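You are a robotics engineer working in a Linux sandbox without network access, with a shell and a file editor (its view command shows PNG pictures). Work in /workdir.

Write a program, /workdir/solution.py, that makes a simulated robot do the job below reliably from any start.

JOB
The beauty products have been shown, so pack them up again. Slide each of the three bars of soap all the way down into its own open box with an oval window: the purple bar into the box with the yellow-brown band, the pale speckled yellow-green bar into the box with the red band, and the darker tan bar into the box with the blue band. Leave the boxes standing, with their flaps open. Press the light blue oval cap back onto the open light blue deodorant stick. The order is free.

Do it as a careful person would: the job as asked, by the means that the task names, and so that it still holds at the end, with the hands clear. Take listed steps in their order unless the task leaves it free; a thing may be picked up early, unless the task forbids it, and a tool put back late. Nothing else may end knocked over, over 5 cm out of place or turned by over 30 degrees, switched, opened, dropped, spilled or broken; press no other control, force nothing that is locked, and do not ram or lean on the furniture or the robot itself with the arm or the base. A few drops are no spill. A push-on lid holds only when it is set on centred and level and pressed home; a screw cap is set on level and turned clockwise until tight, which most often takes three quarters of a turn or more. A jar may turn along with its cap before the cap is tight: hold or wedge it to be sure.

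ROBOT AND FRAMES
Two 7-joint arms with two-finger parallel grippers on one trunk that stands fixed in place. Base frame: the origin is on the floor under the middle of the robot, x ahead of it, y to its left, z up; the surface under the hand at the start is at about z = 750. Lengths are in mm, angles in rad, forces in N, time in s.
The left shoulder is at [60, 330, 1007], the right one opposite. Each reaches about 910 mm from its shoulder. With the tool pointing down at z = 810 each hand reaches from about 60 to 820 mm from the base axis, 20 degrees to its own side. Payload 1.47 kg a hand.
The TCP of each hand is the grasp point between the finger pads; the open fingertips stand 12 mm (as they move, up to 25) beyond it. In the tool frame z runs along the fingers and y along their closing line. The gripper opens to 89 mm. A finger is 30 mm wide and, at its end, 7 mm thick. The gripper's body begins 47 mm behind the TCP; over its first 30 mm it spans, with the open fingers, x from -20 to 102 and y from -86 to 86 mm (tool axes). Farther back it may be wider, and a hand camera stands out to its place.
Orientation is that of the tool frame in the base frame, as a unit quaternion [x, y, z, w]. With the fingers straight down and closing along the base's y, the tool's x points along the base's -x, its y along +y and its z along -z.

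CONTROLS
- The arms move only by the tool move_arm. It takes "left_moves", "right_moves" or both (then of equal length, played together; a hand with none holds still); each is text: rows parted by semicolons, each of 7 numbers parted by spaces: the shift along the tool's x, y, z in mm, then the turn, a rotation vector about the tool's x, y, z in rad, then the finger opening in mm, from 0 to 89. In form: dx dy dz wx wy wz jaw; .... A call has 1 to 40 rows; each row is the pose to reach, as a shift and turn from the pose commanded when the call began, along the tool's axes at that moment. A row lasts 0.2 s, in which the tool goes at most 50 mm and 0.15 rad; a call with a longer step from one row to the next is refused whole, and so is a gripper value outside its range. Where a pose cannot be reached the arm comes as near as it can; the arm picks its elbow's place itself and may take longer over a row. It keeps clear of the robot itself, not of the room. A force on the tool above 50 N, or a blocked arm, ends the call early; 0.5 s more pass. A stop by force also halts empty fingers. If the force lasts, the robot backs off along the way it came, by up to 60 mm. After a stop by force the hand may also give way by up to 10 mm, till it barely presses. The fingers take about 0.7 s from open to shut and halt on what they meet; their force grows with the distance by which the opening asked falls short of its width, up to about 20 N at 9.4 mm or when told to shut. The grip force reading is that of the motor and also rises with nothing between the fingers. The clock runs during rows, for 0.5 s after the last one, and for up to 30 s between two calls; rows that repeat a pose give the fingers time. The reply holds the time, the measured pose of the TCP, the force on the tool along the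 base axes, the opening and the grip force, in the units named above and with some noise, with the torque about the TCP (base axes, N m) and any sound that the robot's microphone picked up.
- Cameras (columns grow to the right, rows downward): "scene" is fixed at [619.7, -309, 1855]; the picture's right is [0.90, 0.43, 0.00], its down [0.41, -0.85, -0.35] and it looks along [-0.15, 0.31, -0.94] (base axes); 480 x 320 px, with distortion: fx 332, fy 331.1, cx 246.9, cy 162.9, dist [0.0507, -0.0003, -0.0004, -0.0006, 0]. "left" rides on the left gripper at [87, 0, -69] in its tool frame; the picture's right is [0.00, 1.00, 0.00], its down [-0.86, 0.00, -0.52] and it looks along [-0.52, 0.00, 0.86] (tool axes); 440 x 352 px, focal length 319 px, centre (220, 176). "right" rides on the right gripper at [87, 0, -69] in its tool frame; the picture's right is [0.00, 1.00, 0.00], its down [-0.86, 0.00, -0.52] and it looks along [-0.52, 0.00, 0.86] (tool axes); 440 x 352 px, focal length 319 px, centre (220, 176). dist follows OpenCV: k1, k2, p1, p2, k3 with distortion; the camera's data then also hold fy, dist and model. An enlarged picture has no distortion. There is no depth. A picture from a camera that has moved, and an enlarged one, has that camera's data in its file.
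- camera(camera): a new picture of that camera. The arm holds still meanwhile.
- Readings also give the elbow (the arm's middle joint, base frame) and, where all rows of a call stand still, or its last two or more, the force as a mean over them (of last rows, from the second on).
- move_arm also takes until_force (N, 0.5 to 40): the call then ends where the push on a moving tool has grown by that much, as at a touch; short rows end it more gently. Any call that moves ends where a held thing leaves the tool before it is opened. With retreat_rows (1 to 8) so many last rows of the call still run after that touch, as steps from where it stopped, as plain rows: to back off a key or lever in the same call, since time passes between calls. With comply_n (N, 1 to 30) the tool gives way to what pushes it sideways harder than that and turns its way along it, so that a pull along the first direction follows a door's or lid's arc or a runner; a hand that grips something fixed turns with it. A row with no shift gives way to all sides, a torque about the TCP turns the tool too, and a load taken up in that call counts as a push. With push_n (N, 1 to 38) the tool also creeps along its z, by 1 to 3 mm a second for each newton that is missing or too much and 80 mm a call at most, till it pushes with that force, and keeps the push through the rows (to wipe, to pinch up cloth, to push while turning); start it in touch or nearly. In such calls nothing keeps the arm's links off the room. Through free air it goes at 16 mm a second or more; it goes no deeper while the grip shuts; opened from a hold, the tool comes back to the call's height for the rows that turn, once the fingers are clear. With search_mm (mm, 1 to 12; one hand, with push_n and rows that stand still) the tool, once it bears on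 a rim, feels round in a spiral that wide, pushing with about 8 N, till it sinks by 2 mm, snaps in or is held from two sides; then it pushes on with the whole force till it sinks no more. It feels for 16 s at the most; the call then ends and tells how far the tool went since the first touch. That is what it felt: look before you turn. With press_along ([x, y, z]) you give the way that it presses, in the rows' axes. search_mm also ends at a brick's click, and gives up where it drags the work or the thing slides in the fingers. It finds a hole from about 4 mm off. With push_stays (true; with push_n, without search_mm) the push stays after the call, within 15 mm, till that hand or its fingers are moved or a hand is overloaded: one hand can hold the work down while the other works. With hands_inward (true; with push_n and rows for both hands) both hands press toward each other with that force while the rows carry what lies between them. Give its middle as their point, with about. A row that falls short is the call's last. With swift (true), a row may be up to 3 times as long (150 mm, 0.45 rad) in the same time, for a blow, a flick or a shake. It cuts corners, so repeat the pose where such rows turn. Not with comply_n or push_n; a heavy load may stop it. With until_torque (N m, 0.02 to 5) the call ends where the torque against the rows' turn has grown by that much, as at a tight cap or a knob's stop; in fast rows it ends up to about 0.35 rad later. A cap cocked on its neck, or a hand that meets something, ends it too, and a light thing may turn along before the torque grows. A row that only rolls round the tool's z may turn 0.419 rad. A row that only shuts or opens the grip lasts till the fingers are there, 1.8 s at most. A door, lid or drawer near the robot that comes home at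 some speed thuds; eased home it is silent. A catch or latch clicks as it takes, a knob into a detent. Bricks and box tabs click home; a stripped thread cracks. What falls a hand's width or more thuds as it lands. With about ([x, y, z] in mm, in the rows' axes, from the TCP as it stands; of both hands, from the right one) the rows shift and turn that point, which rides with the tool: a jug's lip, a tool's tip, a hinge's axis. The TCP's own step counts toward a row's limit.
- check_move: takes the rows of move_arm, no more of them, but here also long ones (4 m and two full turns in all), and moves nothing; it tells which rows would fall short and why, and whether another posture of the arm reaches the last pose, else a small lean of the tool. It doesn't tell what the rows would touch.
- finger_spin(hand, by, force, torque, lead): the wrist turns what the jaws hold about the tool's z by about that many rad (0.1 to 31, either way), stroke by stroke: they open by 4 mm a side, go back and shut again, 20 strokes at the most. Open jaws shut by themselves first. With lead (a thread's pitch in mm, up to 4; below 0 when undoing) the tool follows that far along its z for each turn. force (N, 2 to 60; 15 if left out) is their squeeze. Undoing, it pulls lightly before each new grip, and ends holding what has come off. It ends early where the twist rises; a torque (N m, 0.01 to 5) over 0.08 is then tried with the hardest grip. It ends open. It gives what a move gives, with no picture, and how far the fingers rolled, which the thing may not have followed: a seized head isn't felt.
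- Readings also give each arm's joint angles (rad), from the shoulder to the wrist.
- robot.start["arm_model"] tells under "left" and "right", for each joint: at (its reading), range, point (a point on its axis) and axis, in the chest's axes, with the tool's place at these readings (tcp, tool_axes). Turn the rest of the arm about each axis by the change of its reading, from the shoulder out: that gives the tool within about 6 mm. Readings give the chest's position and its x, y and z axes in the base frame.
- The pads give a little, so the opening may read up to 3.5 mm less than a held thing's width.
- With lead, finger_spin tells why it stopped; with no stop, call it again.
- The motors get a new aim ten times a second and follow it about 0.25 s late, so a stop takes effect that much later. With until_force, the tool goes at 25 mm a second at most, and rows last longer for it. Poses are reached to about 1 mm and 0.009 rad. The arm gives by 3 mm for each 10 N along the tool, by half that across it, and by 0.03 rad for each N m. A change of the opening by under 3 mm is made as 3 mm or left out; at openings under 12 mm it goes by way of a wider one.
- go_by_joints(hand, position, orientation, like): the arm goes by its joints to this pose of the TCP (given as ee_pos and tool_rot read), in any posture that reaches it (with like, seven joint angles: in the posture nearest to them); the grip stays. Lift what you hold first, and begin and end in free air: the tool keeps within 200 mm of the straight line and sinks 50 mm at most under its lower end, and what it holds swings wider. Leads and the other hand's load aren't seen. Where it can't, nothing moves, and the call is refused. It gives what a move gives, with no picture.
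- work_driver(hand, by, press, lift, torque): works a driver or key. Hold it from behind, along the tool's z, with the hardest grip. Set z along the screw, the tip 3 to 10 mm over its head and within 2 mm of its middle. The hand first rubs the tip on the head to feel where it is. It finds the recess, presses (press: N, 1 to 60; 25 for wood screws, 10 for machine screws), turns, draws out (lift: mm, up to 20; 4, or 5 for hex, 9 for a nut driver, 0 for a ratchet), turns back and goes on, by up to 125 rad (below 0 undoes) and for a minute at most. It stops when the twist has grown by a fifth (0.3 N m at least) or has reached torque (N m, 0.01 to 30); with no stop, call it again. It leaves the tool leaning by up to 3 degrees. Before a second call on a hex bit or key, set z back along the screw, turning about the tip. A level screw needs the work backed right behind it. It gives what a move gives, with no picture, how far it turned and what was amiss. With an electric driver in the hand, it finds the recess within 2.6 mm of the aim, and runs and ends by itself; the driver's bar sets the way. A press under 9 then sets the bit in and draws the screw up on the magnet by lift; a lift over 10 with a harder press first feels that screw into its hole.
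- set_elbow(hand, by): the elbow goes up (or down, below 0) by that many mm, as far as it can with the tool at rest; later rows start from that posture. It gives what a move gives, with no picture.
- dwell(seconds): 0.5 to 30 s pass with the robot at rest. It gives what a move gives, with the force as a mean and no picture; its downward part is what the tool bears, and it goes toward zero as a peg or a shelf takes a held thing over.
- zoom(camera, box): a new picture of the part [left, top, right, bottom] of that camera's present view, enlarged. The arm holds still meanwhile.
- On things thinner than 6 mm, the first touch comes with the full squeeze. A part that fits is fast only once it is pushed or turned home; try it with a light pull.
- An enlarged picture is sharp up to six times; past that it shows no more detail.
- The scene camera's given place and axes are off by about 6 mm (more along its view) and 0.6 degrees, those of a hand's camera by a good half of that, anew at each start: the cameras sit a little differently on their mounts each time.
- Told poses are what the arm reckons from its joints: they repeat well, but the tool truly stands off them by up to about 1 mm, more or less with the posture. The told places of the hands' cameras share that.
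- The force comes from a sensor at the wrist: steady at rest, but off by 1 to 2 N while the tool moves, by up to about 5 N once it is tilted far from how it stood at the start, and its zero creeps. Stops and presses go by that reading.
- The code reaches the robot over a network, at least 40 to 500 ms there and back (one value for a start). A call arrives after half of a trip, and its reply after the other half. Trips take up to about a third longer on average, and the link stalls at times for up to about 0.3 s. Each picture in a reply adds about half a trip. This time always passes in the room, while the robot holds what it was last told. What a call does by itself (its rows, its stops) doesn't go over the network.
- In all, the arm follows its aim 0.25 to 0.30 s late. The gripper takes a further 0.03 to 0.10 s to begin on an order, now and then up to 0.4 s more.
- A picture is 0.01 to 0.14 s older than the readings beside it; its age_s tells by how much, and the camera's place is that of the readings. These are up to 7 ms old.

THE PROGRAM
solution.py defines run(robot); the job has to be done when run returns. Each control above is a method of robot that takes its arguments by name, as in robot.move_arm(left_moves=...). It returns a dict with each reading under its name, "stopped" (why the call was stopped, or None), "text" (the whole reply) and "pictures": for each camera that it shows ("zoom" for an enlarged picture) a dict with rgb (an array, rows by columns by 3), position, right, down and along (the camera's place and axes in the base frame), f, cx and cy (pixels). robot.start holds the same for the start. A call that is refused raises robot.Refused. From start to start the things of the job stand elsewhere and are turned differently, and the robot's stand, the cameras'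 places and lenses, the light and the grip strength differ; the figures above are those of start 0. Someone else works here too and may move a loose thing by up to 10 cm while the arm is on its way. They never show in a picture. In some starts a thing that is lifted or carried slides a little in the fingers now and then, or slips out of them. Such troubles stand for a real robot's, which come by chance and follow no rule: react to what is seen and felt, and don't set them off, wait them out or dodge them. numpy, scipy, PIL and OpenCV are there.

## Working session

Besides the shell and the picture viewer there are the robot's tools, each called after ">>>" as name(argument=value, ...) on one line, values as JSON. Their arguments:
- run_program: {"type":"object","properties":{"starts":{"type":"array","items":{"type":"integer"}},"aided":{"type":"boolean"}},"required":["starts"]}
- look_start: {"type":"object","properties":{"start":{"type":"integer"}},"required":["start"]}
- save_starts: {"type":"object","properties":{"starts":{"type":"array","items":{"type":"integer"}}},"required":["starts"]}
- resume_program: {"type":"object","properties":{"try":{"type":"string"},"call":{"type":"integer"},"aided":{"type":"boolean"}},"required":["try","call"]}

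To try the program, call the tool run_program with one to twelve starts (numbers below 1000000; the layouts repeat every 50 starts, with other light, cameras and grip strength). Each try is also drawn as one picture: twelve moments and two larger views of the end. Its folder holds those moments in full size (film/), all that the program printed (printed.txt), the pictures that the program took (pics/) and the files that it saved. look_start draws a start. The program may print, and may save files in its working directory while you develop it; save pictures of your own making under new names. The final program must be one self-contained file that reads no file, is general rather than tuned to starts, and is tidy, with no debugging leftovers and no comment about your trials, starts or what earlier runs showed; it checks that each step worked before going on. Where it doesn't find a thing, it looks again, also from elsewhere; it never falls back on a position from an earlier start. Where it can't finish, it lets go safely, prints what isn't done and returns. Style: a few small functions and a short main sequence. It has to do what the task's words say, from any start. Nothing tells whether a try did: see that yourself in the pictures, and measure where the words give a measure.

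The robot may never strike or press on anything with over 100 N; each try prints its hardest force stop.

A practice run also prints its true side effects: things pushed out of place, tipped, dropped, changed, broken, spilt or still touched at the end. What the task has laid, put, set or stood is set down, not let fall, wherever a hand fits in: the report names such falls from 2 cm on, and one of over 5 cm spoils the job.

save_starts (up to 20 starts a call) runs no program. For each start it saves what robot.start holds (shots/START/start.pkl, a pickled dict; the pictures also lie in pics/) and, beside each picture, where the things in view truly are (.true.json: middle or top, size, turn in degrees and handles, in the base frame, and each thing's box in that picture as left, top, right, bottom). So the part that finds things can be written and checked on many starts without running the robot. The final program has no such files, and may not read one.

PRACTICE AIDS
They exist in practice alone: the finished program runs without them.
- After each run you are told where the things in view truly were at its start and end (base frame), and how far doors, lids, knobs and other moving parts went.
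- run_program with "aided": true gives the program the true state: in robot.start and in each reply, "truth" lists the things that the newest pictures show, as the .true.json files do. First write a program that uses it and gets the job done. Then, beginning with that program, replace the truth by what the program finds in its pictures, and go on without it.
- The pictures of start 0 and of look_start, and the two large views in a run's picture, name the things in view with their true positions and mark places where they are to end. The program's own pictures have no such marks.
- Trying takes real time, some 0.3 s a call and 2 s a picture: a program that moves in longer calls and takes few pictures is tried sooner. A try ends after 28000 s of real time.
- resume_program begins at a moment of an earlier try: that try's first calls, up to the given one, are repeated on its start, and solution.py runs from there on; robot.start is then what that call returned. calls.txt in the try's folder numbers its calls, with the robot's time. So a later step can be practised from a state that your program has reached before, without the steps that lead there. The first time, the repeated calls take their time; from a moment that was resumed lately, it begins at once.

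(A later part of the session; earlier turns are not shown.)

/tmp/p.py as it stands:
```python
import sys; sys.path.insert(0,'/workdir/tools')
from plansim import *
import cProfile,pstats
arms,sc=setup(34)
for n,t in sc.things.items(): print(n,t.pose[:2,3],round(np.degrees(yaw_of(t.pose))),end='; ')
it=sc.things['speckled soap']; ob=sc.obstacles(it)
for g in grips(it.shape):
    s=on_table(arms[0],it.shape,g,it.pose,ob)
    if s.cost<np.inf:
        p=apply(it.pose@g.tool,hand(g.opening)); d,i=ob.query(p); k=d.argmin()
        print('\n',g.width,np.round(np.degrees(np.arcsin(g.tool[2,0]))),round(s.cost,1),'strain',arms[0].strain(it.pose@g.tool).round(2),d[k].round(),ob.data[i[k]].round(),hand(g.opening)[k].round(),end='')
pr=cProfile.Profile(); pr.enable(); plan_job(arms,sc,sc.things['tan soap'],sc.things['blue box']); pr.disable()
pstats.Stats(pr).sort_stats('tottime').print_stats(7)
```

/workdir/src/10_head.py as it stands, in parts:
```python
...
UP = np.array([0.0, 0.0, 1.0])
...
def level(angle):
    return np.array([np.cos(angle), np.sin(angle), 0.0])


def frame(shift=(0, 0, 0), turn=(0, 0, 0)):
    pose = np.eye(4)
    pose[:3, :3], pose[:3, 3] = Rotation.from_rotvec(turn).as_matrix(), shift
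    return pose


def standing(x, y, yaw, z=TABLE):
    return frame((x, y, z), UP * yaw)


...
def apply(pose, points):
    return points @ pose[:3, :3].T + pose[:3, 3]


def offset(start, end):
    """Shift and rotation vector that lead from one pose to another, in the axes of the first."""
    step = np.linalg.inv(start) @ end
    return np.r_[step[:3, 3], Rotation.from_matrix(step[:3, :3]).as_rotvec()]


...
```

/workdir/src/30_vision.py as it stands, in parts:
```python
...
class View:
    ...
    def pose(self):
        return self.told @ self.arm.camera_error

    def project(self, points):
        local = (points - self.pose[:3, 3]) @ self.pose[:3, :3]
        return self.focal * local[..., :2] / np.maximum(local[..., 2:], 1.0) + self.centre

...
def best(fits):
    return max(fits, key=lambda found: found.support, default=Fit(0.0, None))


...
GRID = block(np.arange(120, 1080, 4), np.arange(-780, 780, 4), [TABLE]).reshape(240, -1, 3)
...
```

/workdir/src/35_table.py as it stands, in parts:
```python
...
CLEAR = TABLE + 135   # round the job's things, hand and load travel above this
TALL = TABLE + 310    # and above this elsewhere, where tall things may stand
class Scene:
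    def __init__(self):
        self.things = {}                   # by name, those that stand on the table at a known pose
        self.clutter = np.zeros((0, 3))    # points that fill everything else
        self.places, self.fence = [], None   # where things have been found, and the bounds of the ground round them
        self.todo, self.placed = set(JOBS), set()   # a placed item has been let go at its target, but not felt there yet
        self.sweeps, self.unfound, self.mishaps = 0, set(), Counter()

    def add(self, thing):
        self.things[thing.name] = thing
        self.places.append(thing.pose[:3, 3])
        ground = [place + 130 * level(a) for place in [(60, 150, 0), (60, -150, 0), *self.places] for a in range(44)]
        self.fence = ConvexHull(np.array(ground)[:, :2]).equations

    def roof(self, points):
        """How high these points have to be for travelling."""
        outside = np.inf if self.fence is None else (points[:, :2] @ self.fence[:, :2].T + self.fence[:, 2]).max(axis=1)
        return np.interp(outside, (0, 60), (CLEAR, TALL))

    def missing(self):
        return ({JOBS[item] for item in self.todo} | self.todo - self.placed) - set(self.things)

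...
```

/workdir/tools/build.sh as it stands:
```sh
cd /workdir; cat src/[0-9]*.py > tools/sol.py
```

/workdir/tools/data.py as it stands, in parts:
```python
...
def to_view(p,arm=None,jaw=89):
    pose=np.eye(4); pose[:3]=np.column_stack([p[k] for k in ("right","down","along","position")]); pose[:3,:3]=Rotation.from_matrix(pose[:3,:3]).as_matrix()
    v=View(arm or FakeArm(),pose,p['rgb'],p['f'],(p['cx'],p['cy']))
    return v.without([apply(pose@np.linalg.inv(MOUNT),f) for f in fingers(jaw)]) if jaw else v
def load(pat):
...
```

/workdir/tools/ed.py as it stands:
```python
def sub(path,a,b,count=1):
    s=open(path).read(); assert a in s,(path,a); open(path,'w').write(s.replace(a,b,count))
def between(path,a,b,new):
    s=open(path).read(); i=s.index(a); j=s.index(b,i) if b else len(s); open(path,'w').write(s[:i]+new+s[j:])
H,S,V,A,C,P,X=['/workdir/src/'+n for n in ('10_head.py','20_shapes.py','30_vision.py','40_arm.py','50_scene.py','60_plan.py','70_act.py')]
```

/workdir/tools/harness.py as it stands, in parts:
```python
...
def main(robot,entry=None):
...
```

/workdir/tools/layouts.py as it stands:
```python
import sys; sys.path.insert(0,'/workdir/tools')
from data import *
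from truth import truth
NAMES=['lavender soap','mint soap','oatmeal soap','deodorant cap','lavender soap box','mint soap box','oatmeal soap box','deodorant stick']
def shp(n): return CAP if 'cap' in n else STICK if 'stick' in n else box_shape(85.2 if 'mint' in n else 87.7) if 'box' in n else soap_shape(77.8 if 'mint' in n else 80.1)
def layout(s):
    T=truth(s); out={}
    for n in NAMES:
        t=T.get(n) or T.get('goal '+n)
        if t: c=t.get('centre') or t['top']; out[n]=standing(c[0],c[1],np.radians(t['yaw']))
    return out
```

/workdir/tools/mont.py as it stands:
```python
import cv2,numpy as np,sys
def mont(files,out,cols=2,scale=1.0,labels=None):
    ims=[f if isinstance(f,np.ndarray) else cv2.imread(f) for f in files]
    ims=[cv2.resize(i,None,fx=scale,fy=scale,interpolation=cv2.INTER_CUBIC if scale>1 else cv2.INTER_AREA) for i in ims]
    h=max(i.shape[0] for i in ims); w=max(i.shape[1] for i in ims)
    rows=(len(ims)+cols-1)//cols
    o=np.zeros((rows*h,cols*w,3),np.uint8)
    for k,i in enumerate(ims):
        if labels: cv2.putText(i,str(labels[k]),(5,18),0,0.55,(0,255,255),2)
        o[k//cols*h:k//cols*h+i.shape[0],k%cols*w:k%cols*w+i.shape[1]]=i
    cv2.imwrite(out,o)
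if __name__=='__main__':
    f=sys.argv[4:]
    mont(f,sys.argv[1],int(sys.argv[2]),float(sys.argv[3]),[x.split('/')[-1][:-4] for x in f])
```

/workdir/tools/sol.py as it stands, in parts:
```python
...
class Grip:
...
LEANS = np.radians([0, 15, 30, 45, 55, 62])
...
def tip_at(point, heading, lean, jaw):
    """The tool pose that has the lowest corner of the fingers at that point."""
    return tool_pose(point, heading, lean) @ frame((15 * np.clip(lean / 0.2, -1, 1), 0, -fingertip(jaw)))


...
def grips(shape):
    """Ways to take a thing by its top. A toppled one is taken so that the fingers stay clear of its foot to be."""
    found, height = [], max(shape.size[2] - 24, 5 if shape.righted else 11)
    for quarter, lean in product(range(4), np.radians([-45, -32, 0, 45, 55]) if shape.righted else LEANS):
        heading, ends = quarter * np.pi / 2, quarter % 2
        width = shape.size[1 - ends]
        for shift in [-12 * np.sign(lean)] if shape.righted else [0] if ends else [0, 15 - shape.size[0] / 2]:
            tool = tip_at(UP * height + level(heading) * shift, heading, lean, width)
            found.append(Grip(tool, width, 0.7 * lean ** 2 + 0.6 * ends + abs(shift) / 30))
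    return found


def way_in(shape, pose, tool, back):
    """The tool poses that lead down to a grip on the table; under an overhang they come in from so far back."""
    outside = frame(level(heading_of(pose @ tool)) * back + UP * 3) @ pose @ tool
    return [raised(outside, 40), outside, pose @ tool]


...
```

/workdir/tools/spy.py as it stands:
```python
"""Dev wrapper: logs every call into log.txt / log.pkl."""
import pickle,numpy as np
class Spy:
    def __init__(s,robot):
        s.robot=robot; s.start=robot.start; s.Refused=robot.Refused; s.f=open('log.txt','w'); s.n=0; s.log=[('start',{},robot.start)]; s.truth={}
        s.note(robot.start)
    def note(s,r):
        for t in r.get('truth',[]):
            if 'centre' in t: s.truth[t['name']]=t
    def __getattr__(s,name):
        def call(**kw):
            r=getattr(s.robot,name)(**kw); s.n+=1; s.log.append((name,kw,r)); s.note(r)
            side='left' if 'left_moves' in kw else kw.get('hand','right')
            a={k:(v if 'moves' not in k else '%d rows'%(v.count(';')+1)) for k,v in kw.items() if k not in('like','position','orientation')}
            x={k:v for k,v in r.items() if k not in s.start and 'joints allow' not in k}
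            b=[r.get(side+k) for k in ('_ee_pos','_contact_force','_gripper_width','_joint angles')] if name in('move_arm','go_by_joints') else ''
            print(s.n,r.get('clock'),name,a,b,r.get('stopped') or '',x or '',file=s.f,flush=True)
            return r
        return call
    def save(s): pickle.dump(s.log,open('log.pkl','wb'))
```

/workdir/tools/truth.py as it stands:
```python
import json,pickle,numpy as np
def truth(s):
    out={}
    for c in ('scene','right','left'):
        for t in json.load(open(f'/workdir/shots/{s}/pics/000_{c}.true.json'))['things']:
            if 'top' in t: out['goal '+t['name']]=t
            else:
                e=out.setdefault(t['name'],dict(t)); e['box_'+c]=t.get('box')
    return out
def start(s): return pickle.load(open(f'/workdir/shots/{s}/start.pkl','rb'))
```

```bash
cd /workdir && python - <<'E'
import sys; sys.path.insert(0,'/workdir/tools')
from ed import *
T='/workdir/src/35_table.py'
sub(T,"        self.places, self.fence = [], None   # where things have been found, and the bounds of the ground round them\n","        self.places = []                   # where things have been found\n        self.heights = np.full(GRID.shape[:2], TALL)\n")
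between(T,"        ground = [place","    def missing",'''        ground = [place + 130 * level(a) for place in [(60, 150, 0), (60, -150, 0), *self.places] for a in range(44)]
        sides = ConvexHull(np.array(ground)[:, :2]).equations
        self.heights = np.interp((GRID[..., :2] @ sides[:, :2].T + sides[:, 2]).max(axis=2), (0, 60), (CLEAR, TALL))

    def roof(self, points):
        """How high these points have to be for travelling."""
        cells = np.clip((points - GRID[0, 0])[:, :2] // 4, 0, np.subtract(self.heights.shape, 1)).astype(int)
        return self.heights[cells[:, 0], cells[:, 1]]

''')
between(P,'''    found, height = [], max(shape''','def way_in','''    found, length, height = [], shape.size[0], shape.size[2]
    for quarter, lean in product(range(4), np.radians([-45, -32, 0, 45, 55]) if shape.righted else LEANS):
        heading, ends = quarter * np.pi / 2, quarter % 2
        width = shape.size[1 - ends]
        if shape.righted:
            spots = [(-12 * np.sign(lean), min(24, height - 5), 0)]
        else:
            spots = [(0, min(24, height - 11), 0)] + [(0, 14, 0.8)] * int(lean > 0.7) + [(15 - length / 2, 18, 1)] * (1 - ends)
        for shift, depth, cost in spots:
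            tool = tip_at(UP * (height - depth) + level(heading) * shift, heading, lean, width)
            found.append(Grip(tool, width, cost + 0.7 * lean ** 2 + 0.6 * ends))
    return found


''')
E
sh tools/build.sh;OMP_NUM_THREADS=1 python /tmp/p.py | cut -c1-130 | grep -v '^$' | head -12; export OMP_NUM_THREADS=1; (python tools/plansim.py 'range(0,50,2)' > /tmp/a.txt 2>&1 &  python tools/plansim.py 'range(1,50,2)' > /tmp/b.txt 2>&1; wait); cat /tmp/a.txt /tmp/b.txt | sort -n | grep -E '\(([2-9]|[1-9][0-9])\.|\+([2-9]|[1-9][0-9])\.|STUCK|Error'
```

```text
purple soap [829. 356.] 144; speckled soap [920. 531.] 157; tan soap [810.  82.] 81; yellow-brown box [627. 351.] -70; red box [77
 24.6 62.0 11.7 strain 0.6 1.0 [803. 610. 822.] [-38. -28. -92.]         406123 function calls (405345 primitive calls) in 2.426 s
   Ordered by: internal time
   List reduced from 150 to 7 due to restriction <7>
   ncalls  tottime  percall  cumtime  percall filename:lineno(function)
      874    0.809    0.001    1.656    0.002 /workdir/tools/sol.py:852(effort)
      650    0.336    0.001    0.421    0.001 /workdir/tools/sol.py:414(roof)
    14691    0.183    0.000    0.243    0.000 /workdir/tools/sol.py:41(frame)
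     3913    0.144    0.000    0.144    0.000 /workdir/tools/sol.py:60(apply)
     1199    0.110    0.000    0.197    0.000 /workdir/tools/sol.py:496(strain)
      768    0.062    0.000    0.592    0.001 /workdir/tools/sol.py:839(way_home)
2 tan:lT0(0.0+0.1) pur:rT15(0.0+0.1) cap:rT15(1.0+6.2) 13s
18 pur:rT0(0.0+0.1) tan:lT0(0.1+0.1) cap:lT30(0.5+0.3) spe:lT0>360,84(0.0+0.0) spe:rE62(0.7+7.8) 14s
20 cap:lT0(0.5+0.5) tan:rT45>696,84(1.1+0.8) tan:lT15(0.0+0.1) spe:lE45>648,84(1.1+0.9) spe:lT0(0.1+0.2) pur:lT30(4.9+0.3) 25s
25 pur:lT0(0.0+0.0) tan:lT0(0.2+0.0) spe:lT30(0.1+0.1) cap:lT0(0.1+2.5) 20s
27 tan:lT0(0.0+0.0) pur:rT15(0.0+0.0) spe:rT30(0.6+0.2) cap:lT0>456,-60(0.1+0.0) cap:lT45(0.7+3.1) 15s
32 tan:lT0(0.0+0.0) pur:lT15(0.0+0.1) spe:rE30(0.5+0.5) cap:lE15(6.5+0.3) 19s
34 pur:lT30(0.3+0.3) tan:lE30(0.5+0.5) cap:lE30(0.4+1.1) spe:lT62>456,324(11.7+1.1) spe:lE30(0.5+0.4) 14s
37 pur:lT0(0.0+0.0) spe:rT0(0.1+0.0) tan:rT30(0.1+0.1) cap:lE45(0.7+5.0) 14s
49 tan:lT0(0.0+0.0) spe:rT0(0.0+0.2) pur:rT0(0.2+0.1) cap:lE15b(2.8+0.3) 15s
```

```bash
cd /workdir && cat > solution.py <<'E'
import sys; sys.path.insert(0,'/workdir/tools')
import harness
def run(robot): harness.main(robot)
E
```

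```text
(no output)
```

>>> run_program(starts=[150], aided=true)

```text
start 150: the program ran to its end; ended at 996 s after 592 calls; force stops 0; side effects: deodorant/cap tipped; deodorant/cap is still touched; picture: runs/017_start150/film.png
truly, at the start (base frame, mm): lavender soap middle [310.0, -29.0, 778.0], turned -149.0 degrees; lavender soap box top [468.0, -132.0, 752.0], turned -87.0 degrees; mint soap middle [374.0, -346.0, 778.0], turned -69.0 degrees; mint soap box top [772.0, 24.0, 752.0], turned -81.0 degrees; oatmeal soap middle [310.0, 131.0, 778.0], turned 44.0 degrees; oatmeal soap box top [614.0, -137.0, 752.0], turned 85.0 degrees; deodorant stick middle [877.0, 238.0, 802.0], turned 126.0 degrees; lavender soap box flap middle [499.0, -130.0, 823.0], turned to 160.0 degrees (shut 0.0, open 160.0); lavender soap box middle [468.0, -132.0, 783.0], turned -87.0 degrees; oatmeal soap box flap middle [583.0, -135.0, 823.0], turned to 160.0 degrees (shut 0.0, open 160.0); perfume vial middle [571.0, -207.0, 758.0], turned -93.0 degrees; oatmeal soap box middle [614.0, -137.0, 783.0], turned 85.0 degrees; perfume sample box flap middle [573.0, -261.0, 759.0], turned to 0.0 degrees (shut 0.0, open 160.0); yellow cage hook middle [556.0, -394.0, 813.0], turned to -0.0 degrees (shut 0.0, open 80.0); yellow cage lid middle [595.0, -398.0, 835.0], turned to -0.0 degrees (shut 0.0, open 105.0); perfume cap middle [615.0, -209.0, 758.0], turned -93.0 degrees
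truly, at the end (base frame, mm): lavender soap middle [361.0, 37.0, 778.0], turned 135.0 degrees; mint soap middle [451.0, -122.0, 780.0], turned 96.0 degrees; mint soap box top [772.0, 24.0, 752.0], turned -81.0 degrees; oatmeal soap middle [619.0, -138.0, 780.0], turned 85.0 degrees; deodorant stick middle [877.0, 238.0, 802.0], turned 126.0 degrees; deodorant cap middle [353.0, 577.0, 1193.0], turned -141.0 degrees
truly, parts that move: lavender soap box flap turns from 0 (shut) to 160 (open) degrees: 160 at the start, 160 to 160 on the way, 160 at the end; oatmeal soap box flap turns from 0 (shut) to 160 (open) degrees: 160 at the start, 160 to 160 on the way, 160 at the end; perfume sample box flap turns from 0 (shut) to 160 (open) degrees: 0 at the start, 0 to 0 on the way, 0 at the end; yellow cage hook turns from 0 (shut) to 80 (open) degrees: -0 at the start, -0 to -0 on the way, -0 at the end; yellow cage lid turns from 0 (shut) to 105 (open) degrees: -0 at the start, -0 to -0 on the way, -0 at the end; black cage lid turns from 0 (shut) to 105 (open) degrees: -0 at the start, -0 to -0 on the way, -0 at the end; mint soap box flap turns from 0 (shut) to 160 (open) degrees: 160 at the start, 160 to 160 on the way, 160 at the end; face oil box flap turns from 0 (shut) to 160 (open) degrees: -0 at the start, -0 to -0 on the way, -0 at the end
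98 tan:rT0(0.0+0.1)
132 spe:rT0(0.1+0.1)
162 pur:lE30(0.4+0.5)
the purple soap has slipped out of the fingers
212 pur:rE30(0.5+0.5)
the purple soap has slipped out of the fingers
264 pur:lT45(0.5+0.5)
the purple soap has slipped out of the fingers
309 pur:lT30(0.3+0.7)
the yellow-brown box is not where it was
382 pur:lT0(0.0+0.0)
the purple soap caught on the yellow-brown box
the purple soap caught on the yellow-brown box
the purple soap caught on the yellow-brown box
the purple soap would not go to the yellow-brown box in this grip
429 pur:lT15(0.0+0.1)
the purple soap caught on the yellow-brown box
the purple soap caught on the yellow-brown box
the purple soap caught on the yellow-brown box
the purple soap would not go to the yellow-brown box in this grip
472 pur:rT0(0.1+0.1)
the purple soap caught on the yellow-brown box
the purple soap caught on the yellow-brown box
the purple soap caught on the yellow-brown box
the purple soap would not go to the yellow-brown box in this grip
522 pur:lT0(0.1+0.0)
the purple soap caught on the yellow-brown box
the purple soap caught on the yellow-brown box
the purple soap caught on the yellow-brown box
the purple soap would not go to the yellow-brown box in this grip
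571 cap:lT45(1.1+8.5)
the cap would not go to the stick in this grip
not done: the cap is not home at the stick
not done: the purple soap is not home at the yellow-brown box
calls 592 cpu 131
```

```bash
cd /workdir; cat $(ls -d runs/* | tail -1)/dbg.txt | sed 's/ cpu[0-9]*//; s/  */ /g; s/\[ /[/g; s/ tilt 0$//' | cut -c1-150 | grep -v inspect
```

```text
54 t87 calibrate right [0.81 -0.12 11.58 0.08 0.01 -0.01]
54 t87 found red box 0.14 vs lavender soap box [0.6 -0.6 0.4] dyaw 0.1
54 t87 calibrate left [-8.43 -6.47 11.13 -0.22 -0.12 -0.06]
54 t87 found yellow-brown box 0.05 vs mint soap box [-4.7 4.7 0.4] dyaw -0.3
54 t87 calibrate right [0.56 -0.08 10.08 0.11 0.09 0.23]
54 t87 found blue box -0.18 vs oatmeal soap box [1.7 -1.7 0.4] dyaw 0.0
65 t106 calibrate left [-2.28 -9.67 11.11 -0.62 0. -0.07]
65 t106 found stick -0.04 vs deodorant stick [7.5 2.6 0. ] dyaw 15.4
89 t139 calibrate left [-0.64 -9.07 10.91 -0.65 0.09 -0.02]
89 t139 found tan soap 0.03 vs oatmeal soap [-0.7 2.7 -0.1] dyaw 0.2
89 t139 calibrate right [0.07 0.04 7.61 0.12 0.09 0.15]
89 t139 found purple soap 0.26 vs lavender soap [1.2 -0.5 -0.1] dyaw -0.4
89 t139 calibrate right [0. 0.31 7.75 0.14 0.06 0.28]
89 t139 found speckled soap -0.05 vs mint soap [0.6 -0.8 -0.1] dyaw -0.6
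98 t156 calibrate left [-0.26 -6.51 8.84 -0.54 0.13 0.01]
98 t156 found cap -0.14 vs deodorant cap [-0.1 0.4 -0.5] dyaw -0.2
98 t156 plan tan:rT0(0.0+0.1)
105 t179 locate r tan soap 1.00 seen 1.00 [-3.72 -3.95 -2.16 -0.02 0.05 -0.73] vs oatmeal soap [-0.6 -2.7 -2.3] dyaw -0.6
105 t179 located vs oatmeal soap [-0.6 -2.6 -0.1] dyaw -0.6
107 t180 check r tan soap 0.90 seen 1.00 [0.21 0.06 -0.03 -0. -0. 0.06] vs oatmeal soap [-0.5 -2.4 -0.1] dyaw -0.5
110 t185 held 0.98 [-0.94 -0.45 -5.07 -0.05 0.06 -0.41] belief vs oatmeal soap [-0.5 -2.1 0.8] dyaw 0.2
116 t195 held 0.94 [-0.05 0.02 -0.04 -0.02 0.11 -0.09] belief vs oatmeal soap [0.5 -3.3 0.4] dyaw -0.2
117 t195 locate r blue box 0.99 seen 1.00 [-1.92 -0.68 -2.98 -0.14 -0.08 -0.07] vs oatmeal soap box [2.1 -3.8 -2.6] dyaw -0.0
117 t195 located vs oatmeal soap box [2.9 -3.2 0.4] dyaw -0.0
119 t198 held 0.91 [-0.02 -0. 0.03 -0.02 0.06 -0.07] belief vs oatmeal soap [0.5 -2.8 0.2] dyaw 0.2 tilt 19
120 t198 check r blue box 0.82 seen 0.54 [0.37 0.03 -0.02 0.01 0.01 0.14] vs oatmeal soap box [2.9 -2.8 0.3] dyaw 0.1
122 t209 inside [-0.58] None [-0.3, 0.1, 0.1] [0.0, 0.4, -1.2]
126 t213 locate r blue box 0.96 seen 0.94 [-3.05 -1.86 -3.14 0.06 -0.01 -0.38] vs oatmeal soap box [1.5 -4.4 -2.8] dyaw -0.4
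126 t213 located vs oatmeal soap box [1.8 -3.6 0.4] dyaw -0.2
130 t223 press [0.84] stopped in row 16 (rig [0.0, 0.1, 0.0] [-0.3, 0.4, 1.1]
132 t227 plan spe:rT0(0.1+0.1)
136 t237 locate r speckled soap 1.00 seen 1.00 [3.04 0.42 -2.39 0.04 -0.04 0. ] vs mint soap [-0.8 1.9 -2.5] dyaw -0.6
136 t237 located vs mint soap [-0.7 1.7 -0.1] dyaw -0.6
138 t238 check r speckled soap 0.88 seen 1.00 [-0.22 -0.19 -0.03 0. 0. -0.02] vs mint soap [-0.5 1.5 -0.1] dyaw -0.6
141 t243 held 0.98 [1.2 0.36 -5.26 0.07 0.08 -0.19] belief vs mint soap [-0.4 1.3 0.5] dyaw -0.6
146 t251 held 0.93 [-0. 0.06 0.09 0.04 -0.05 -0.08] belief vs mint soap [1. -2.4 0.4] dyaw 0.1
147 t251 locate r red box 0.73 seen 1.00 [2.44 -1.34 0.11 0.21 -0.17 -0.35] vs lavender soap box [-0.8 -3. 0.5] dyaw -0.2
147 t251 located vs lavender soap box [-0.8 -3. 0.4] dyaw -0.2
149 t253 held 0.93 [0.13 0.02 -0.12 0.02 -0.1 -0.06] belief vs mint soap [1.2 -1.8 1. ] dyaw -0.2 tilt 19
150 t253 check r red box 0.75 seen 0.63 [-0.44 0.26 -0.02 0. -0.03 0.09] vs lavender soap box [-0.5 -2.5 0.3] dyaw -0.1
152 t265 inside [-0.73] None [-0.1, 0.2, 0.4] [-0.1, 0.1, -1.1]
156 t269 locate r red box 0.96 seen 0.95 [0.12 0.73 -2.84 0.1 -0.15 -0.17] vs mint soap [1.9 -2. 0.5] dyaw -0.4
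156 t269 located vs lavender soap box [0.8 -2.3 0.4] dyaw -0.4
160 t279 press [0.64] stopped in row 15 (rig [-0.2, -0.1, 0.3] [-0.3, 0.5, 0.5]
162 t282 plan pur:lE30(0.4+0.5)
169 t294 locate l purple soap 1.00 seen 1.00 [-0.73 -3.43 -2.76 0.16 -0.01 0.5 ] vs lavender soap [2.4 -3.9 -2.9] dyaw 0.1
169 t294 located vs lavender soap [2.7 -4.5 -0.1] dyaw 0.0
171 t296 check l purple soap 0.67 seen 1.00 [-0.96 -0.92 -0.05 0.03 0. -0.07] vs lavender soap [2.4 -5.8 -0.1] dyaw -0.0
174 t301 held 0.92 [0.45 -0.27 -3.36 0.52 0.03 0.13] belief vs lavender soap [1.7 -4.1 -0.9] dyaw 0.0
212 t356 calibrate left [0.85 -4.98 8.96 -0.36 0.06 0.34]
212 t356 found purple soap 0.26 vs lavender soap [-1.3 -2.9 -0.1] dyaw -0.4
212 t356 plan pur:rE30(0.5+0.5)
220 t374 locate r purple soap 0.99 seen 1.00 [2.58 -1.8 -3.27 -0.05 -0.01 -0.18] vs lavender soap [1.1 -0.9 -3.4] dyaw -0.6
220 t374 located vs lavender soap [1.8 -0.9 -0.1] dyaw -0.6
222 t375 check r purple soap 0.79 seen 1.00 [1.25 -0.64 -0.03 0.03 -0. -0.03] vs lavender soap [2.7 0.2 -0.1] dyaw -0.6
225 t380 held 0.86 [-0.42 1.35 -6.73 -0.05 0.03 0.09] belief vs lavender soap [2. -0.4 0.6] dyaw -0.9
264 t445 calibrate left [-0.01 -3.72 9.08 -0.2 0.13 0.12]
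264 t445 found purple soap 0.26 vs lavender soap [-0.2 0.7 -0.1] dyaw -0.6
264 t445 plan pur:lT45(0.5+0.5)
268 t460 locate l purple soap 1.00 seen 1.00 [-4.42 -1.1 -1.32 -0. 0.01 0.15] vs lavender soap [-0.3 -3.8 -1.4] dyaw -0.4
268 t460 located vs lavender soap [-0.3 -4.1 -0.1] dyaw -0.4
270 t461 check l purple soap 1.00 seen 0.77 [0.8 0.17 -0.01 0. -0. 0. ] vs lavender soap [-0.3 -3.2 -0.1] dyaw -0.4
273 t465 held 0.98 [-0.93 -0.3 -3.65 0.04 1.07 0.08] belief vs lavender soap [-1.5 -4.3 -1.1] dyaw -0.5
309 t518 calibrate left [-0.47 -2.78 9.15 -0.08 0.17 0.05]
309 t518 found purple soap 0.26 vs lavender soap [-1. 0.4 -0.1] dyaw -0.1
309 t518 plan pur:lT30(0.3+0.7)
313 t530 locate l purple soap 1.00 seen 1.00 [-2.97 -1.56 -1.76 -0. -0.07 0.14] vs lavender soap [-0.2 -2.9 -1.9] dyaw 0.0
313 t530 located vs lavender soap [-0.3 -3.2 -0.1] dyaw 0.1
315 t531 check l purple soap 0.98 seen 0.87 [0.71 -0.23 -0.02 -0. -0. -0.04] vs lavender soap [0.1 -2.6 -0.1] dyaw 0.0
318 t536 held 0.98 [0.75 -0.68 -3.78 0.02 -0.42 0.05] belief vs lavender soap [-0.4 -3.1 -0.9] dyaw -0.0
321 t540 held 0.98 [0.01 0.03 -0.17 0.02 -0.01 0.07] belief vs lavender soap [0.6 -3.5 -0.7] dyaw -0.1
322 t540 locate l yellow-brown box 0.33 seen 1.00 [1.67 -0.34 4. 0.14 -0.01 0.29] vs mint soap box [-4.8 3. 4.3] dyaw 0.0
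327 t546 held 0.98 [0.05 0.05 -0.48 0.03 -0.05 0.07] belief vs lavender soap [1.8 -2.7 -1.3] dyaw 0.1
382 t636 calibrate left [-0.59 -2.8 9.32 -0.07 0.19 0.02]
382 t636 found red box 0.50 vs mint soap box [0.3 0.2 0.4] dyaw 0.1
382 t636 calibrate right [-0.27 0.41 7.5 0.18 0.08 0.28]
382 t636 found blue box -0.14 vs oatmeal soap box [1.4 -1.6 0.4] dyaw -0.5
382 t636 calibrate right [-0.14 0.05 7.36 0.14 0.07 0.23]
382 t636 found yellow-brown box 0.14 vs lavender soap box [0.2 -1.4 0.4] dyaw -0.3
382 t636 plan pur:lT0(0.0+0.0)
389 t654 locate l purple soap 1.00 seen 1.00 [2.39 -1.67 -2.61 -0.02 -0.04 0.23] vs lavender soap [0.5 -0.1 -2.7] dyaw 0.2
389 t654 located vs lavender soap [0.7 -0.4 -0.1] dyaw 0.2
391 t656 check l purple soap 0.86 seen 1.00 [0.32 0.26 -0.03 -0. 0. -0.06] vs lavender soap [0.2 -0.3 -0.1] dyaw 0.2
394 t660 held 0.97 [0.92 -0.8 -4.03 0.08 -0.19 0.08] belief vs lavender soap [0.1 -0.9 -1. ] dyaw -0.5
398 t665 held 0.96 [-0.02 0.07 0.12 0.07 -0.13 0.06] belief vs lavender soap [-0.3 -1.5 -1.2] dyaw -0.2 tilt 1
399 t665 locate l yellow-brown box 0.99 seen 1.00 [-1.48 -0.56 -3.19 0.08 -0.09 0.6 ] vs mint soap [0.5 1.1 0.2] dyaw 0.3
399 t665 located vs lavender soap box [-1.3 -0.7 0.4] dyaw 0.4
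401 t668 held 0.94 [0.15 0.1 -0.03 0.07 -0.23 -0. ] belief vs lavender soap [-0.1 -1.6 -0.1] dyaw 0.1 tilt 18
402 t668 check l yellow-brown box 0.69 seen 0.53 [0.85 0.36 -0.02 0.01 0. 0.11] vs lavender soap box [-0.9 -1.5 0.3] dyaw 0.5
403 t677 inside [20.03] stopped in row 38 (lef [-0.3, 0.3, -0.1] [0.0, -0.2, 0.4]
406 t680 held 0.96 [-0.01 0.07 0.12 0.06 -0.14 0.09] belief vs lavender soap [-0.4 -1.4 -0.5] dyaw 0.2 tilt 1
407 t680 locate l yellow-brown box 1.00 seen 1.00 [-3.08 -1.21 -3.4 0.07 -0.06 0.51] vs mint soap [0.3 1.4 -0.1] dyaw -0.1
407 t680 located vs lavender soap box [-1.5 -0.5 0.4] dyaw -0.2
409 t682 held 0.93 [0.18 0.09 -0.06 0.06 -0.17 0.03] belief vs lavender soap [-0.5 -1.8 -0.7] dyaw -0.6 tilt 18
410 t682 check l yellow-brown box 0.69 seen 0.53 [0.95 0.34 -0.02 0.01 0. 0.1 ] vs lavender soap box [-1.1 -1.4 0.3] dyaw -0.1
411 t691 inside [19.93] stopped in row 38 (lef [-0.4, 0.3, -0.1] [0.3, -0.5, 0.5]
414 t694 held 0.98 [0.04 0.08 0.08 0.04 -0.15 0.11] belief vs lavender soap [-1. -1.1 -1. ] dyaw -0.1 tilt 1
415 t694 locate l yellow-brown box 1.00 seen 1.00 [-3.11 -0.75 -3.24 0.07 -0.07 0.38] vs mint soap [0.5 1.6 0.1] dyaw 0.2
415 t694 located vs lavender soap box [-1.3 -0.3 0.4] dyaw 0.2
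417 t697 held 0.94 [0.2 0.09 -0.12 0.05 -0.2 0.04] belief vs lavender soap [-0. -1.7 -0.7] dyaw 0.1 tilt 18
418 t697 check l yellow-brown box 0.70 seen 0.53 [0.72 0.5 -0.01 0.01 0. 0.1 ] vs lavender soap box [-0.8 -0.9 0.3] dyaw 0.3
419 t705 inside [19.73] stopped in row 38 (lef [-0.6, 0.5, 0.2] [0.0, -0.4, 0.4]
425 t712 held 0.96 [0.09 0.06 -0.13 0.03 0.01 0.09] belief vs lavender soap [-0.2 -0.8 -0.7] dyaw 0.2
429 t721 plan pur:lT15(0.0+0.1)
432 t727 locate l purple soap 1.00 seen 1.00 [-1. 0.13 -2.33 0. -0.07 -0.15] vs lavender soap [1.6 -1.8 -2.4] dyaw -0.1
432 t727 located vs lavender soap [1.6 -1.8 -0.1] dyaw -0.2
434 t728 check l purple soap 0.86 seen 1.00 [-0.27 -0.08 -0.03 0. 0. -0.01] vs lavender soap [1.8 -1.9 -0.1] dyaw -0.2
437 t733 held 0.99 [0.26 -0.72 -4.1 0.03 -0.58 0.12] belief vs lavender soap [0.5 -1.6 -0.8] dyaw -0.4
441 t738 held 0.99 [0.1 0.01 -0.02 0.02 -0.28 0.06] belief vs lavender soap [-0.6 -1.6 -0.7] dyaw 0.1 tilt 1
442 t738 locate l yellow-brown box 1.00 seen 1.00 [-1.95 -0.91 -3.32 -0.01 -0.02 0.36] vs mint soap [0.6 0.6 0. ] dyaw -0.4
442 t738 located vs lavender soap box [-1.1 -1.3 0.4] dyaw 0.6
444 t740 held 0.93 [0.1 0.03 -0.14 0.03 -0.14 0.01] belief vs lavender soap [0.2 -2. -0.4] dyaw -0.2 tilt 19
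445 t740 check l yellow-brown box 0.68 seen 0.51 [1.26 0.4 -0.01 0.01 0.01 0.06] vs lavender soap box [-0.6 -2.5 0.3] dyaw 0.7
446 t749 inside [20.77] stopped in row 40 (lef [-0.4, 0.1, 0.0] [0.2, -0.3, 0.3]
449 t752 held 0.99 [0.09 0.01 -0.01 0.02 -0.23 0.05] belief vs lavender soap [-0.4 -1.5 -1.1] dyaw -0.4 tilt 1
450 t752 locate l yellow-brown box 1.00 seen 1.00 [-0.27 -0.3 -3.39 -0.01 0. 0.3 ] vs mint soap [0.6 -0. -0. ] dyaw -0.1
450 t752 located vs lavender soap box [-1.2 -0.9 0.4] dyaw -0.1
452 t755 held 0.92 [-1.61 0.05 -1.73 0.03 2.21 0.02] belief vs lavender soap [-0.7 -1.9 0.7] dyaw 1.0 tilt 18
452 t755 slid vs lavender soap [-0.2 -2. -1.1] dyaw 0.3 tilt 18
453 t755 check l yellow-brown box 0.69 seen 0.52 [1.48 0.27 -0.02 0.01 0.01 0.06] vs lavender soap box [-0.8 -2.3 0.3] dyaw -0.0
454 t764 inside [22.5] stopped in row 40 (lef [-0.5, 0.2, 0.5] [0.0, -0.3, 0.1]
457 t767 held 0.98 [-0.1 -0. 0.03 0. 0.14 0.05] belief vs lavender soap [-0.6 -2. -1. ] dyaw 0.0
458 t767 locate l yellow-brown box 1.00 seen 1.00 [0.61 -0.91 -3.58 0. -0.01 0.37] vs mint soap [-0.1 0.5 -0.2] dyaw 0.3
458 t767 located vs lavender soap box [-0.9 -0.4 0.4] dyaw 0.4
460 t770 held 0.93 [-0.07 0.02 -0. 0.01 0.14 -0.01] belief vs lavender soap [-0.2 -1.8 -0.6] dyaw -0.4 tilt 19
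461 t770 check l yellow-brown box 0.66 seen 0.54 [1.71 0.36 -0.02 0.01 0.01 0.04] vs lavender soap box [-0.4 -2.1 0.3] dyaw 0.4
462 t779 inside [22.3] stopped in row 40 (lef [-0.6, 0.1, 0.3] [0.0, -0.6, 0.3]
468 t786 held 0.99 [0.02 0.01 -0.11 0. 0.11 0.06] belief vs lavender soap [0.1 -1.5 -1.2] dyaw 0.1
472 t795 plan pur:rT0(0.1+0.1)
481 t811 locate r purple soap 1.00 seen 1.00 [-2.93 -0.49 -2.11 0. 0.04 -0.16] vs lavender soap [3.4 -1.7 -2.2] dyaw -0.2
481 t811 located vs lavender soap [3.3 -1.6 -0.1] dyaw -0.2
483 t813 check r purple soap 0.87 seen 1.00 [0.38 0.01 -0.03 -0. -0. -0.01] vs lavender soap [3. -1.3 -0.1] dyaw -0.2
486 t818 held 0.97 [0.43 -0.32 -4.85 0.01 -0.03 -0.3 ] belief vs lavender soap [3.3 -3.2 0.4] dyaw -0.2
491 t823 held 0.96 [0.08 0.02 0.21 0.01 0.05 -0.12] belief vs lavender soap [1. -4. 0.5] dyaw 0.5
492 t823 locate r yellow-brown box 0.99 seen 1.00 [3.54 -0.04 -2.7 0.01 0.1 -0.41] vs mint soap [0.4 -3. 0.6] dyaw -1.1
492 t823 located vs lavender soap box [-0.4 -3.5 0.4] dyaw -0.1
494 t826 held 0.90 [-0.22 0.05 -0.19 0. 0.16 -0.07] belief vs lavender soap [1.5 -3.4 -0.3] dyaw 0.2 tilt 19
495 t826 check r yellow-brown box 0.71 seen 0.54 [-0.78 0.91 0. 0. 0. -0.04] vs lavender soap box [0.4 -2.6 0.4] dyaw -0.1
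496 t834 inside [18.17] stopped in row 37 (rig [-0.3, 0.2, -0.1] [0.0, -0.2, 0.7]
499 t837 held 0.95 [-0.88 0.02 -6.78 -0.03 1.29 -0.06] belief vs lavender soap [1.3 -3.2 7.6] dyaw 0.0 tilt 2
499 t837 slid vs lavender soap [1.2 -3.3 0.8] dyaw -0.0 tilt 2
500 t837 locate r yellow-brown box 0.99 seen 1.00 [1.01 -0.53 -2.62 0.02 0.06 -0.41] vs mint soap [1.1 -3.5 0.7] dyaw -0.5
500 t837 located vs lavender soap box [-0.6 -3. 0.4] dyaw -0.6
502 t840 held 0.95 [-0.1 0.03 -0.12 -0.01 0.07 -0.02] belief vs lavender soap [1.1 -3.3 1. ] dyaw -0.5 tilt 19
503 t840 check r yellow-brown box 0.77 seen 0.62 [-0.1 0. -0.03 0. -0.03 0.01] vs lavender soap box [-0.6 -2.9 0.3] dyaw -0.5
504 t849 inside [25.09] stopped in row 39 (rig [-0.3, 0.0, 0.0] [0.6, -0.2, 0.8]
507 t852 held 0.95 [-0.03 -0.01 -0.07 -0.01 0.14 -0.01] belief vs lavender soap [0.9 -3.4 0.3] dyaw 0.4 tilt 1
508 t852 locate r yellow-brown box 0.99 seen 1.00 [-0.65 0.35 -2.5 0.01 0.07 -0.47] vs mint soap [0.7 -3.3 0.9] dyaw -1.0
508 t852 located vs lavender soap box [-1. -3.8 0.4] dyaw -0.0
510 t854 held 0.96 [-0.11 0.02 -0.14 -0.01 0.11 -0.02] belief vs lavender soap [0.5 -3.9 0.6] dyaw 0.3 tilt 19
511 t854 check r yellow-brown box 0.77 seen 0.63 [-0.35 -0.13 -0.03 0. -0.02 -0.02] vs lavender soap box [-1.1 -3.5 0.3] dyaw -0.0
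512 t863 inside [25.19] stopped in row 38 (rig [-0.4, 0.1, 0.0] [0.3, -0.9, 0.6]
518 t871 held 0.98 [-0.1 0.01 -0.16 -0.01 0.2 -0. ] belief vs lavender soap [-1.7 -3.2 0.7] dyaw 0.1 tilt 1
522 t879 plan pur:lT0(0.1+0.0)
530 t894 locate l purple soap 1.00 seen 1.00 [2.23 0.95 -2.65 0.01 0.05 0.35] vs lavender soap [-1.1 -0.7 -2.8] dyaw 0.3
530 t894 located vs lavender soap [-0.9 -0.6 -0.1] dyaw 0.4
532 t895 check l purple soap 0.86 seen 1.00 [0.55 -0.25 -0.04 -0. -0. -0.06] vs lavender soap [-0.4 -0.4 -0.1] dyaw 0.3
535 t900 held 1.00 [0.49 0.74 -4.11 -0.01 0.05 0.05] belief vs lavender soap [-1. -1.3 -0.9] dyaw -0.4
540 t908 held 0.98 [-0.03 0.02 0.01 -0.01 0.15 0.08] belief vs lavender soap [-0.2 -0.1 -0.8] dyaw 0.2
541 t908 locate l yellow-brown box 0.99 seen 1.00 [-5.36 0.88 -3.06 0.09 -0.08 0.07] vs mint soap [0.5 0.6 0.3] dyaw 0.1
541 t908 located vs lavender soap box [-1.3 -1.2 0.4] dyaw 0.0
543 t910 held 0.98 [-0.17 0.01 -0.19 -0.02 0.23 0.02] belief vs lavender soap [0.1 -0.2 -0.6] dyaw -0.0 tilt 19
544 t910 check l yellow-brown box 0.67 seen 0.54 [0.65 0.49 -0.01 0. 0. 0.09] vs lavender soap box [-0.8 -1.8 0.3] dyaw 0.1
545 t919 inside [20.15] stopped in row 39 (lef [-0.3, 0.6, 0.2] [0.1, -0.1, 0.6]
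548 t922 held 0.98 [-0.04 0.03 -0. -0. 0.12 0.11] belief vs lavender soap [-0.5 0.2 -1. ] dyaw -0.0
549 t922 locate l yellow-brown box 1.00 seen 1.00 [-1.69 -0.8 -3.13 0.07 -0.08 0.23] vs mint soap [-0.3 1.4 0.2] dyaw -0.7
549 t922 located vs lavender soap box [-1. -0.4 0.4] dyaw 0.3
551 t924 held 0.98 [-0.11 0.02 -0.19 -0.01 0.01 0.05] belief vs lavender soap [-0.5 0.1 -0.7] dyaw -0.1 tilt 19
552 t924 check l yellow-brown box 0.67 seen 0.54 [1.01 0.34 -0.02 0.01 0. 0.13] vs lavender soap box [-0.6 -1.3 0.3] dyaw 0.4
553 t933 inside [20.25] stopped in row 39 (lef [-0.4, 0.5, 0.3] [0.1, -0.1, 0.4]
556 t936 held 0.97 [-0.06 0.04 -0.01 0.01 0.15 0.13] belief vs lavender soap [-0.7 -0. -0.9] dyaw -0.5
557 t936 locate l yellow-brown box 0.99 seen 1.00 [-1.73 -0.18 -3.22 0.08 -0.07 0.46] vs mint soap [-0.4 1.4 0.1] dyaw -0.2
557 t936 located vs lavender soap box [-1.2 -0.5 0.4] dyaw -0.2
559 t939 held 0.96 [-0.15 0.03 -0.18 0. 0.13 0.06] belief vs lavender soap [-0.2 -0.5 -0.7] dyaw 0.2 tilt 19
560 t939 check l yellow-brown box 0.67 seen 0.55 [0.79 0.47 -0.01 0.01 0. 0.09] vs lavender soap box [-0.6 -1.2 0.3] dyaw -0.2
561 t948 inside [20.05] stopped in row 38 (lef [-0.4, 0.3, -0.2] [0.3, -0.3, 0.4]
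567 t956 held 0.98 [-0.14 0.06 -0.12 0.02 0.01 0.11] belief vs lavender soap [-0.4 -0.7 -0.5] dyaw -0.2
571 t965 plan cap:lT45(1.1+8.5)
576 t972 locate l cap 1.00 seen 1.00 [1.6 0.48 -3.04 0. -0. 0.36] vs deodorant cap [-0.6 2. -3.5] dyaw 0.1
576 t972 located vs deodorant cap [-0.6 2.3 -0.5] dyaw 0.1
578 t974 check l cap 0.79 seen 1.00 [0.58 -0.01 -0.03 0. -0. 0.01] vs deodorant cap [-0.6 2.9 -0.5] dyaw 0.1
581 t978 held 0.97 [0.43 0.72 -5.27 0.02 0.81 -0.02] belief vs deodorant cap [-0.2 1.5 -1.5] dyaw 0.3
587 t989 held 0.97 [-0.9 -0.01 -0.19 0.02 0.99 -0.05] belief vs deodorant cap [2.9 -3.1 -0.3] dyaw 0.5 tilt 4
588 t989 locate l stick 0.99 seen 1.00 [1.42 6.69 -1.64 0.02 0.14 -15.31] vs deodorant stick [2.1 -1.6 -1.6] dyaw 0.0
588 t989 located vs deodorant stick [1.6 -1.1 0. ] dyaw 0.4
```

```bash
cd /workdir
d=runs/017_start150; grep -E "inspect" $d/dbg.txt | head -8 | cut -c1-60; grep "left the tool" $d/log.txt | cut -c1-175; python tools/mont.py view/a.jpg 4 0.7 $(ls $d/d0[0-6]*inspect.jpg | head -8)
```

```text
30 t53 cpu11 inspect r thing 3 0.99 seen 1.00 [-2.25  0.92  
33 t56 cpu11 inspect r thing 3 0.96 seen 1.00 [-0.75 -3.86  
39 t66 cpu12 inspect l thing 2 0.79 seen 1.00 [-1.53  0.37  
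43 t72 cpu12 inspect l thing 2 0.93 seen 1.00 [-7.17  1.29 1
49 t80 cpu13 inspect r thing 4 1.00 seen 1.00 [ 2.48  0.14  
53 t87 cpu13 inspect r thing 4 0.98 seen 1.00 [ 0.67  0.9   
60 t101 cpu17 inspect l thing 0 1.00 seen 1.00 [-4.88 -0.13 
64 t106 cpu17 inspect l thing 0 0.97 seen 1.00 [-8.71 -1.44 
178 308.4 go_by_joints {'hand': 'left'} [[586.7, 2.5, 938.4], [-0.2, -0.4, -0.4], 12.0, [0.302, 0.267, 0.29, 1.986, -0.541, 0.454, 0.754]] stopped (left hand): the held thing 
226 382.5 move_arm {'right_moves': '5 rows'} [[584.6, 1.4, 845.5], [-0.5, 0.3, 0.2], 19.2, [0.995, 0.508, -0.387, 1.897, -0.494, 0.501, 1.34]] stopped in row 5 (right hand): t
274 467.2 move_arm {'left_moves': '5 rows'} [[594.7, 1.2, 853.0], [-0.2, 0.2, 0.2], 0.0, [-0.01, 0.689, 0.428, 1.63, 0.667, 0.923, -1.932]] stopped in row 5 (left hand): the h
```

View /workdir/view/a.jpg

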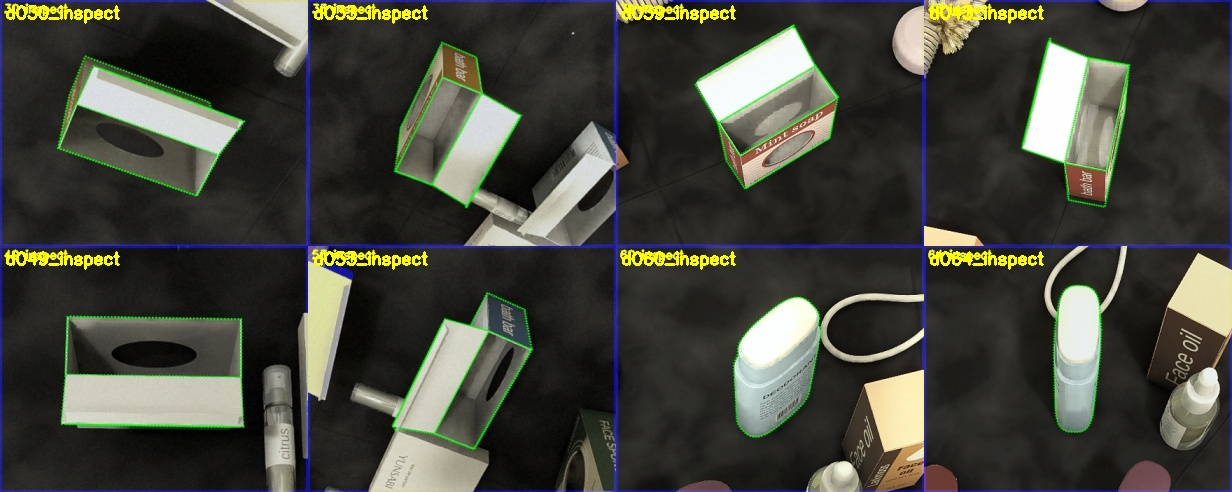

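```bash
cd /workdir && cat > tools/sightings.py <<'E'
"""All zoomed looks at standing job things in a log, fitted from the truth."""
from layouts import *
def sightings(path,limit=400):
    L=pickle.load(open(path,'rb')); out=[]; 
    for i,(n,k,r) in enumerate(L[:limit]):
        if n!='zoom': continue
        v=to_view(r['pictures']['zoom'],jaw=0)
        best_=None
        for t in r.get('truth',[]):
            if t['name'] in NAMES and 'centre' in t and t['tilt']==0 and abs(t['foot_top_z'][0]-750)<1:
                s=shp(t['name']); P=standing(*t['centre'][:2],np.radians(t['yaw'])); d=np.linalg.norm(v.project(np.array(t['centre']))-(220,176))
                if d<70 and (best_ is None or d<best_[0]): best_=(d,t['name'],s,P)
        if best_:
            _,name,s,P=best_
            f=best([fit(s,frame(v.pose[:3,2]*dz+v.pose[:3,0]*dx+v.pose[:3,1]*dy)@P,v,FREE) for dz in(0,-8) for dx,dy in((0,0),(5,0),(-5,0),(0,5),(0,-5))]); f=fit(s,f.pose,v,FREE)
            if f.support>.9 and np.linalg.norm(v.pose[:3,3]-P[:3,3])>175: out.append(dict(i=i,side=k['camera'],name=name,told=v.told,seen=np.linalg.inv(v.told)@f.pose,true=P,mid=UP*s.size[2]*.7))
    return out
if __name__=='__main__':
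    D={p:sightings('/workdir/runs/%s/log.pkl'%p) for p in ('017_start150','015_start218','015_start241','015_start234')}
    pickle.dump(D,open('/tmp/sight.pkl','wb'))
E
python tools/sightings.py; cat > /tmp/q.py <<'E'
import sys; sys.path.insert(0,'/workdir/tools')
from layouts import *
np.set_printoptions(precision=2,suppress=True,linewidth=160)
D=pickle.load(open('/tmp/sight.pkl','rb'))
for p,S in D.items():
  for side in('left','right'):
    s=[x for x in S if x['side']==side]
    if len(s)<5: continue
    def res(e):
        return np.array([offset(x['told']@frame(e[:3],e[3:6])@frame(apply(x['seen'],x['mid'])*(1+e[6])),frame(apply(x['true'],x['mid']))@frame(turn=Rotation.from_matrix(x['told'][:3,:3]).as_rotvec()))[:3] for x in s])
    r=least_squares(lambda e:np.r_[(res(e)/(.5,.5,1.5)).ravel()],np.zeros(7),loss='soft_l1',x_scale='jac').x
    R=res(r); d=np.array([np.linalg.norm(x['seen'][:3,3]) for x in s])
    print(p,side,len(s),r*(1,1,1,57,57,57,100),'rms',R.std(0),'d',d.min().round(),d.max().round(),{k:np.round(np.mean([R[i,2] for i,x in enumerate(s) if x['name'].split()[-1]==k]),1).item() for k in {x['name'].split()[-1] for x in s}})
E
python /tmp/q.py
```

```text
017_start150 left 24 [-0.31 -0.03  3.96  0.13  0.21 -0.16  1.23] rms [0.46 0.59 1.04] d 184.0 483.0 {'stick': 1.0, 'cap': -2.5, 'soap': 0.0, 'box': 0.2}
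017_start150 right 21 [-1.45  0.44  0.07  0.26  0.21 -0.15  1.59] rms [0.57 1.13 1.45] d 187.0 490.0 {'soap': 0.8, 'box': -0.5}
015_start218 left 23 [-1.06  0.07 -4.02 -0.16 -0.03 -0.53  1.4 ] rms [0.32 0.35 1.  ] d 187.0 294.0 {'stick': 0.4, 'cap': -1.2, 'soap': 0.7, 'box': -0.1}
015_start218 right 7 [ 1.4  -1.94  0.04 -0.8   0.12 -1.23  2.83] rms [0.19 0.07 0.85] d 184.0 291.0 {'soap': 1.0, 'box': -0.4}
015_start241 left 23 [ 1.25  6.63 -6.3   0.51 -0.3  -0.42  1.61] rms [0.23 0.29 0.84] d 192.0 300.0 {'stick': -0.6, 'cap': -1.2, 'soap': 0.7, 'box': -0.2}
015_start241 right 43 [-6.08 74.66 56.7  22.69  2.39  2.73 -9.76] rms [ 2.34 11.14 20.04] d 176.0 313.0 {'stick': 7.1, 'cap': -38.3, 'soap': -11.4, 'box': -5.1}
015_start234 left 14 [-1.97 -1.99  0.71  0.67  0.47  0.03  1.09] rms [0.46 0.33 0.68] d 249.0 351.0 {'cap': -1.4, 'soap': 0.3, 'box': 0.1}
```

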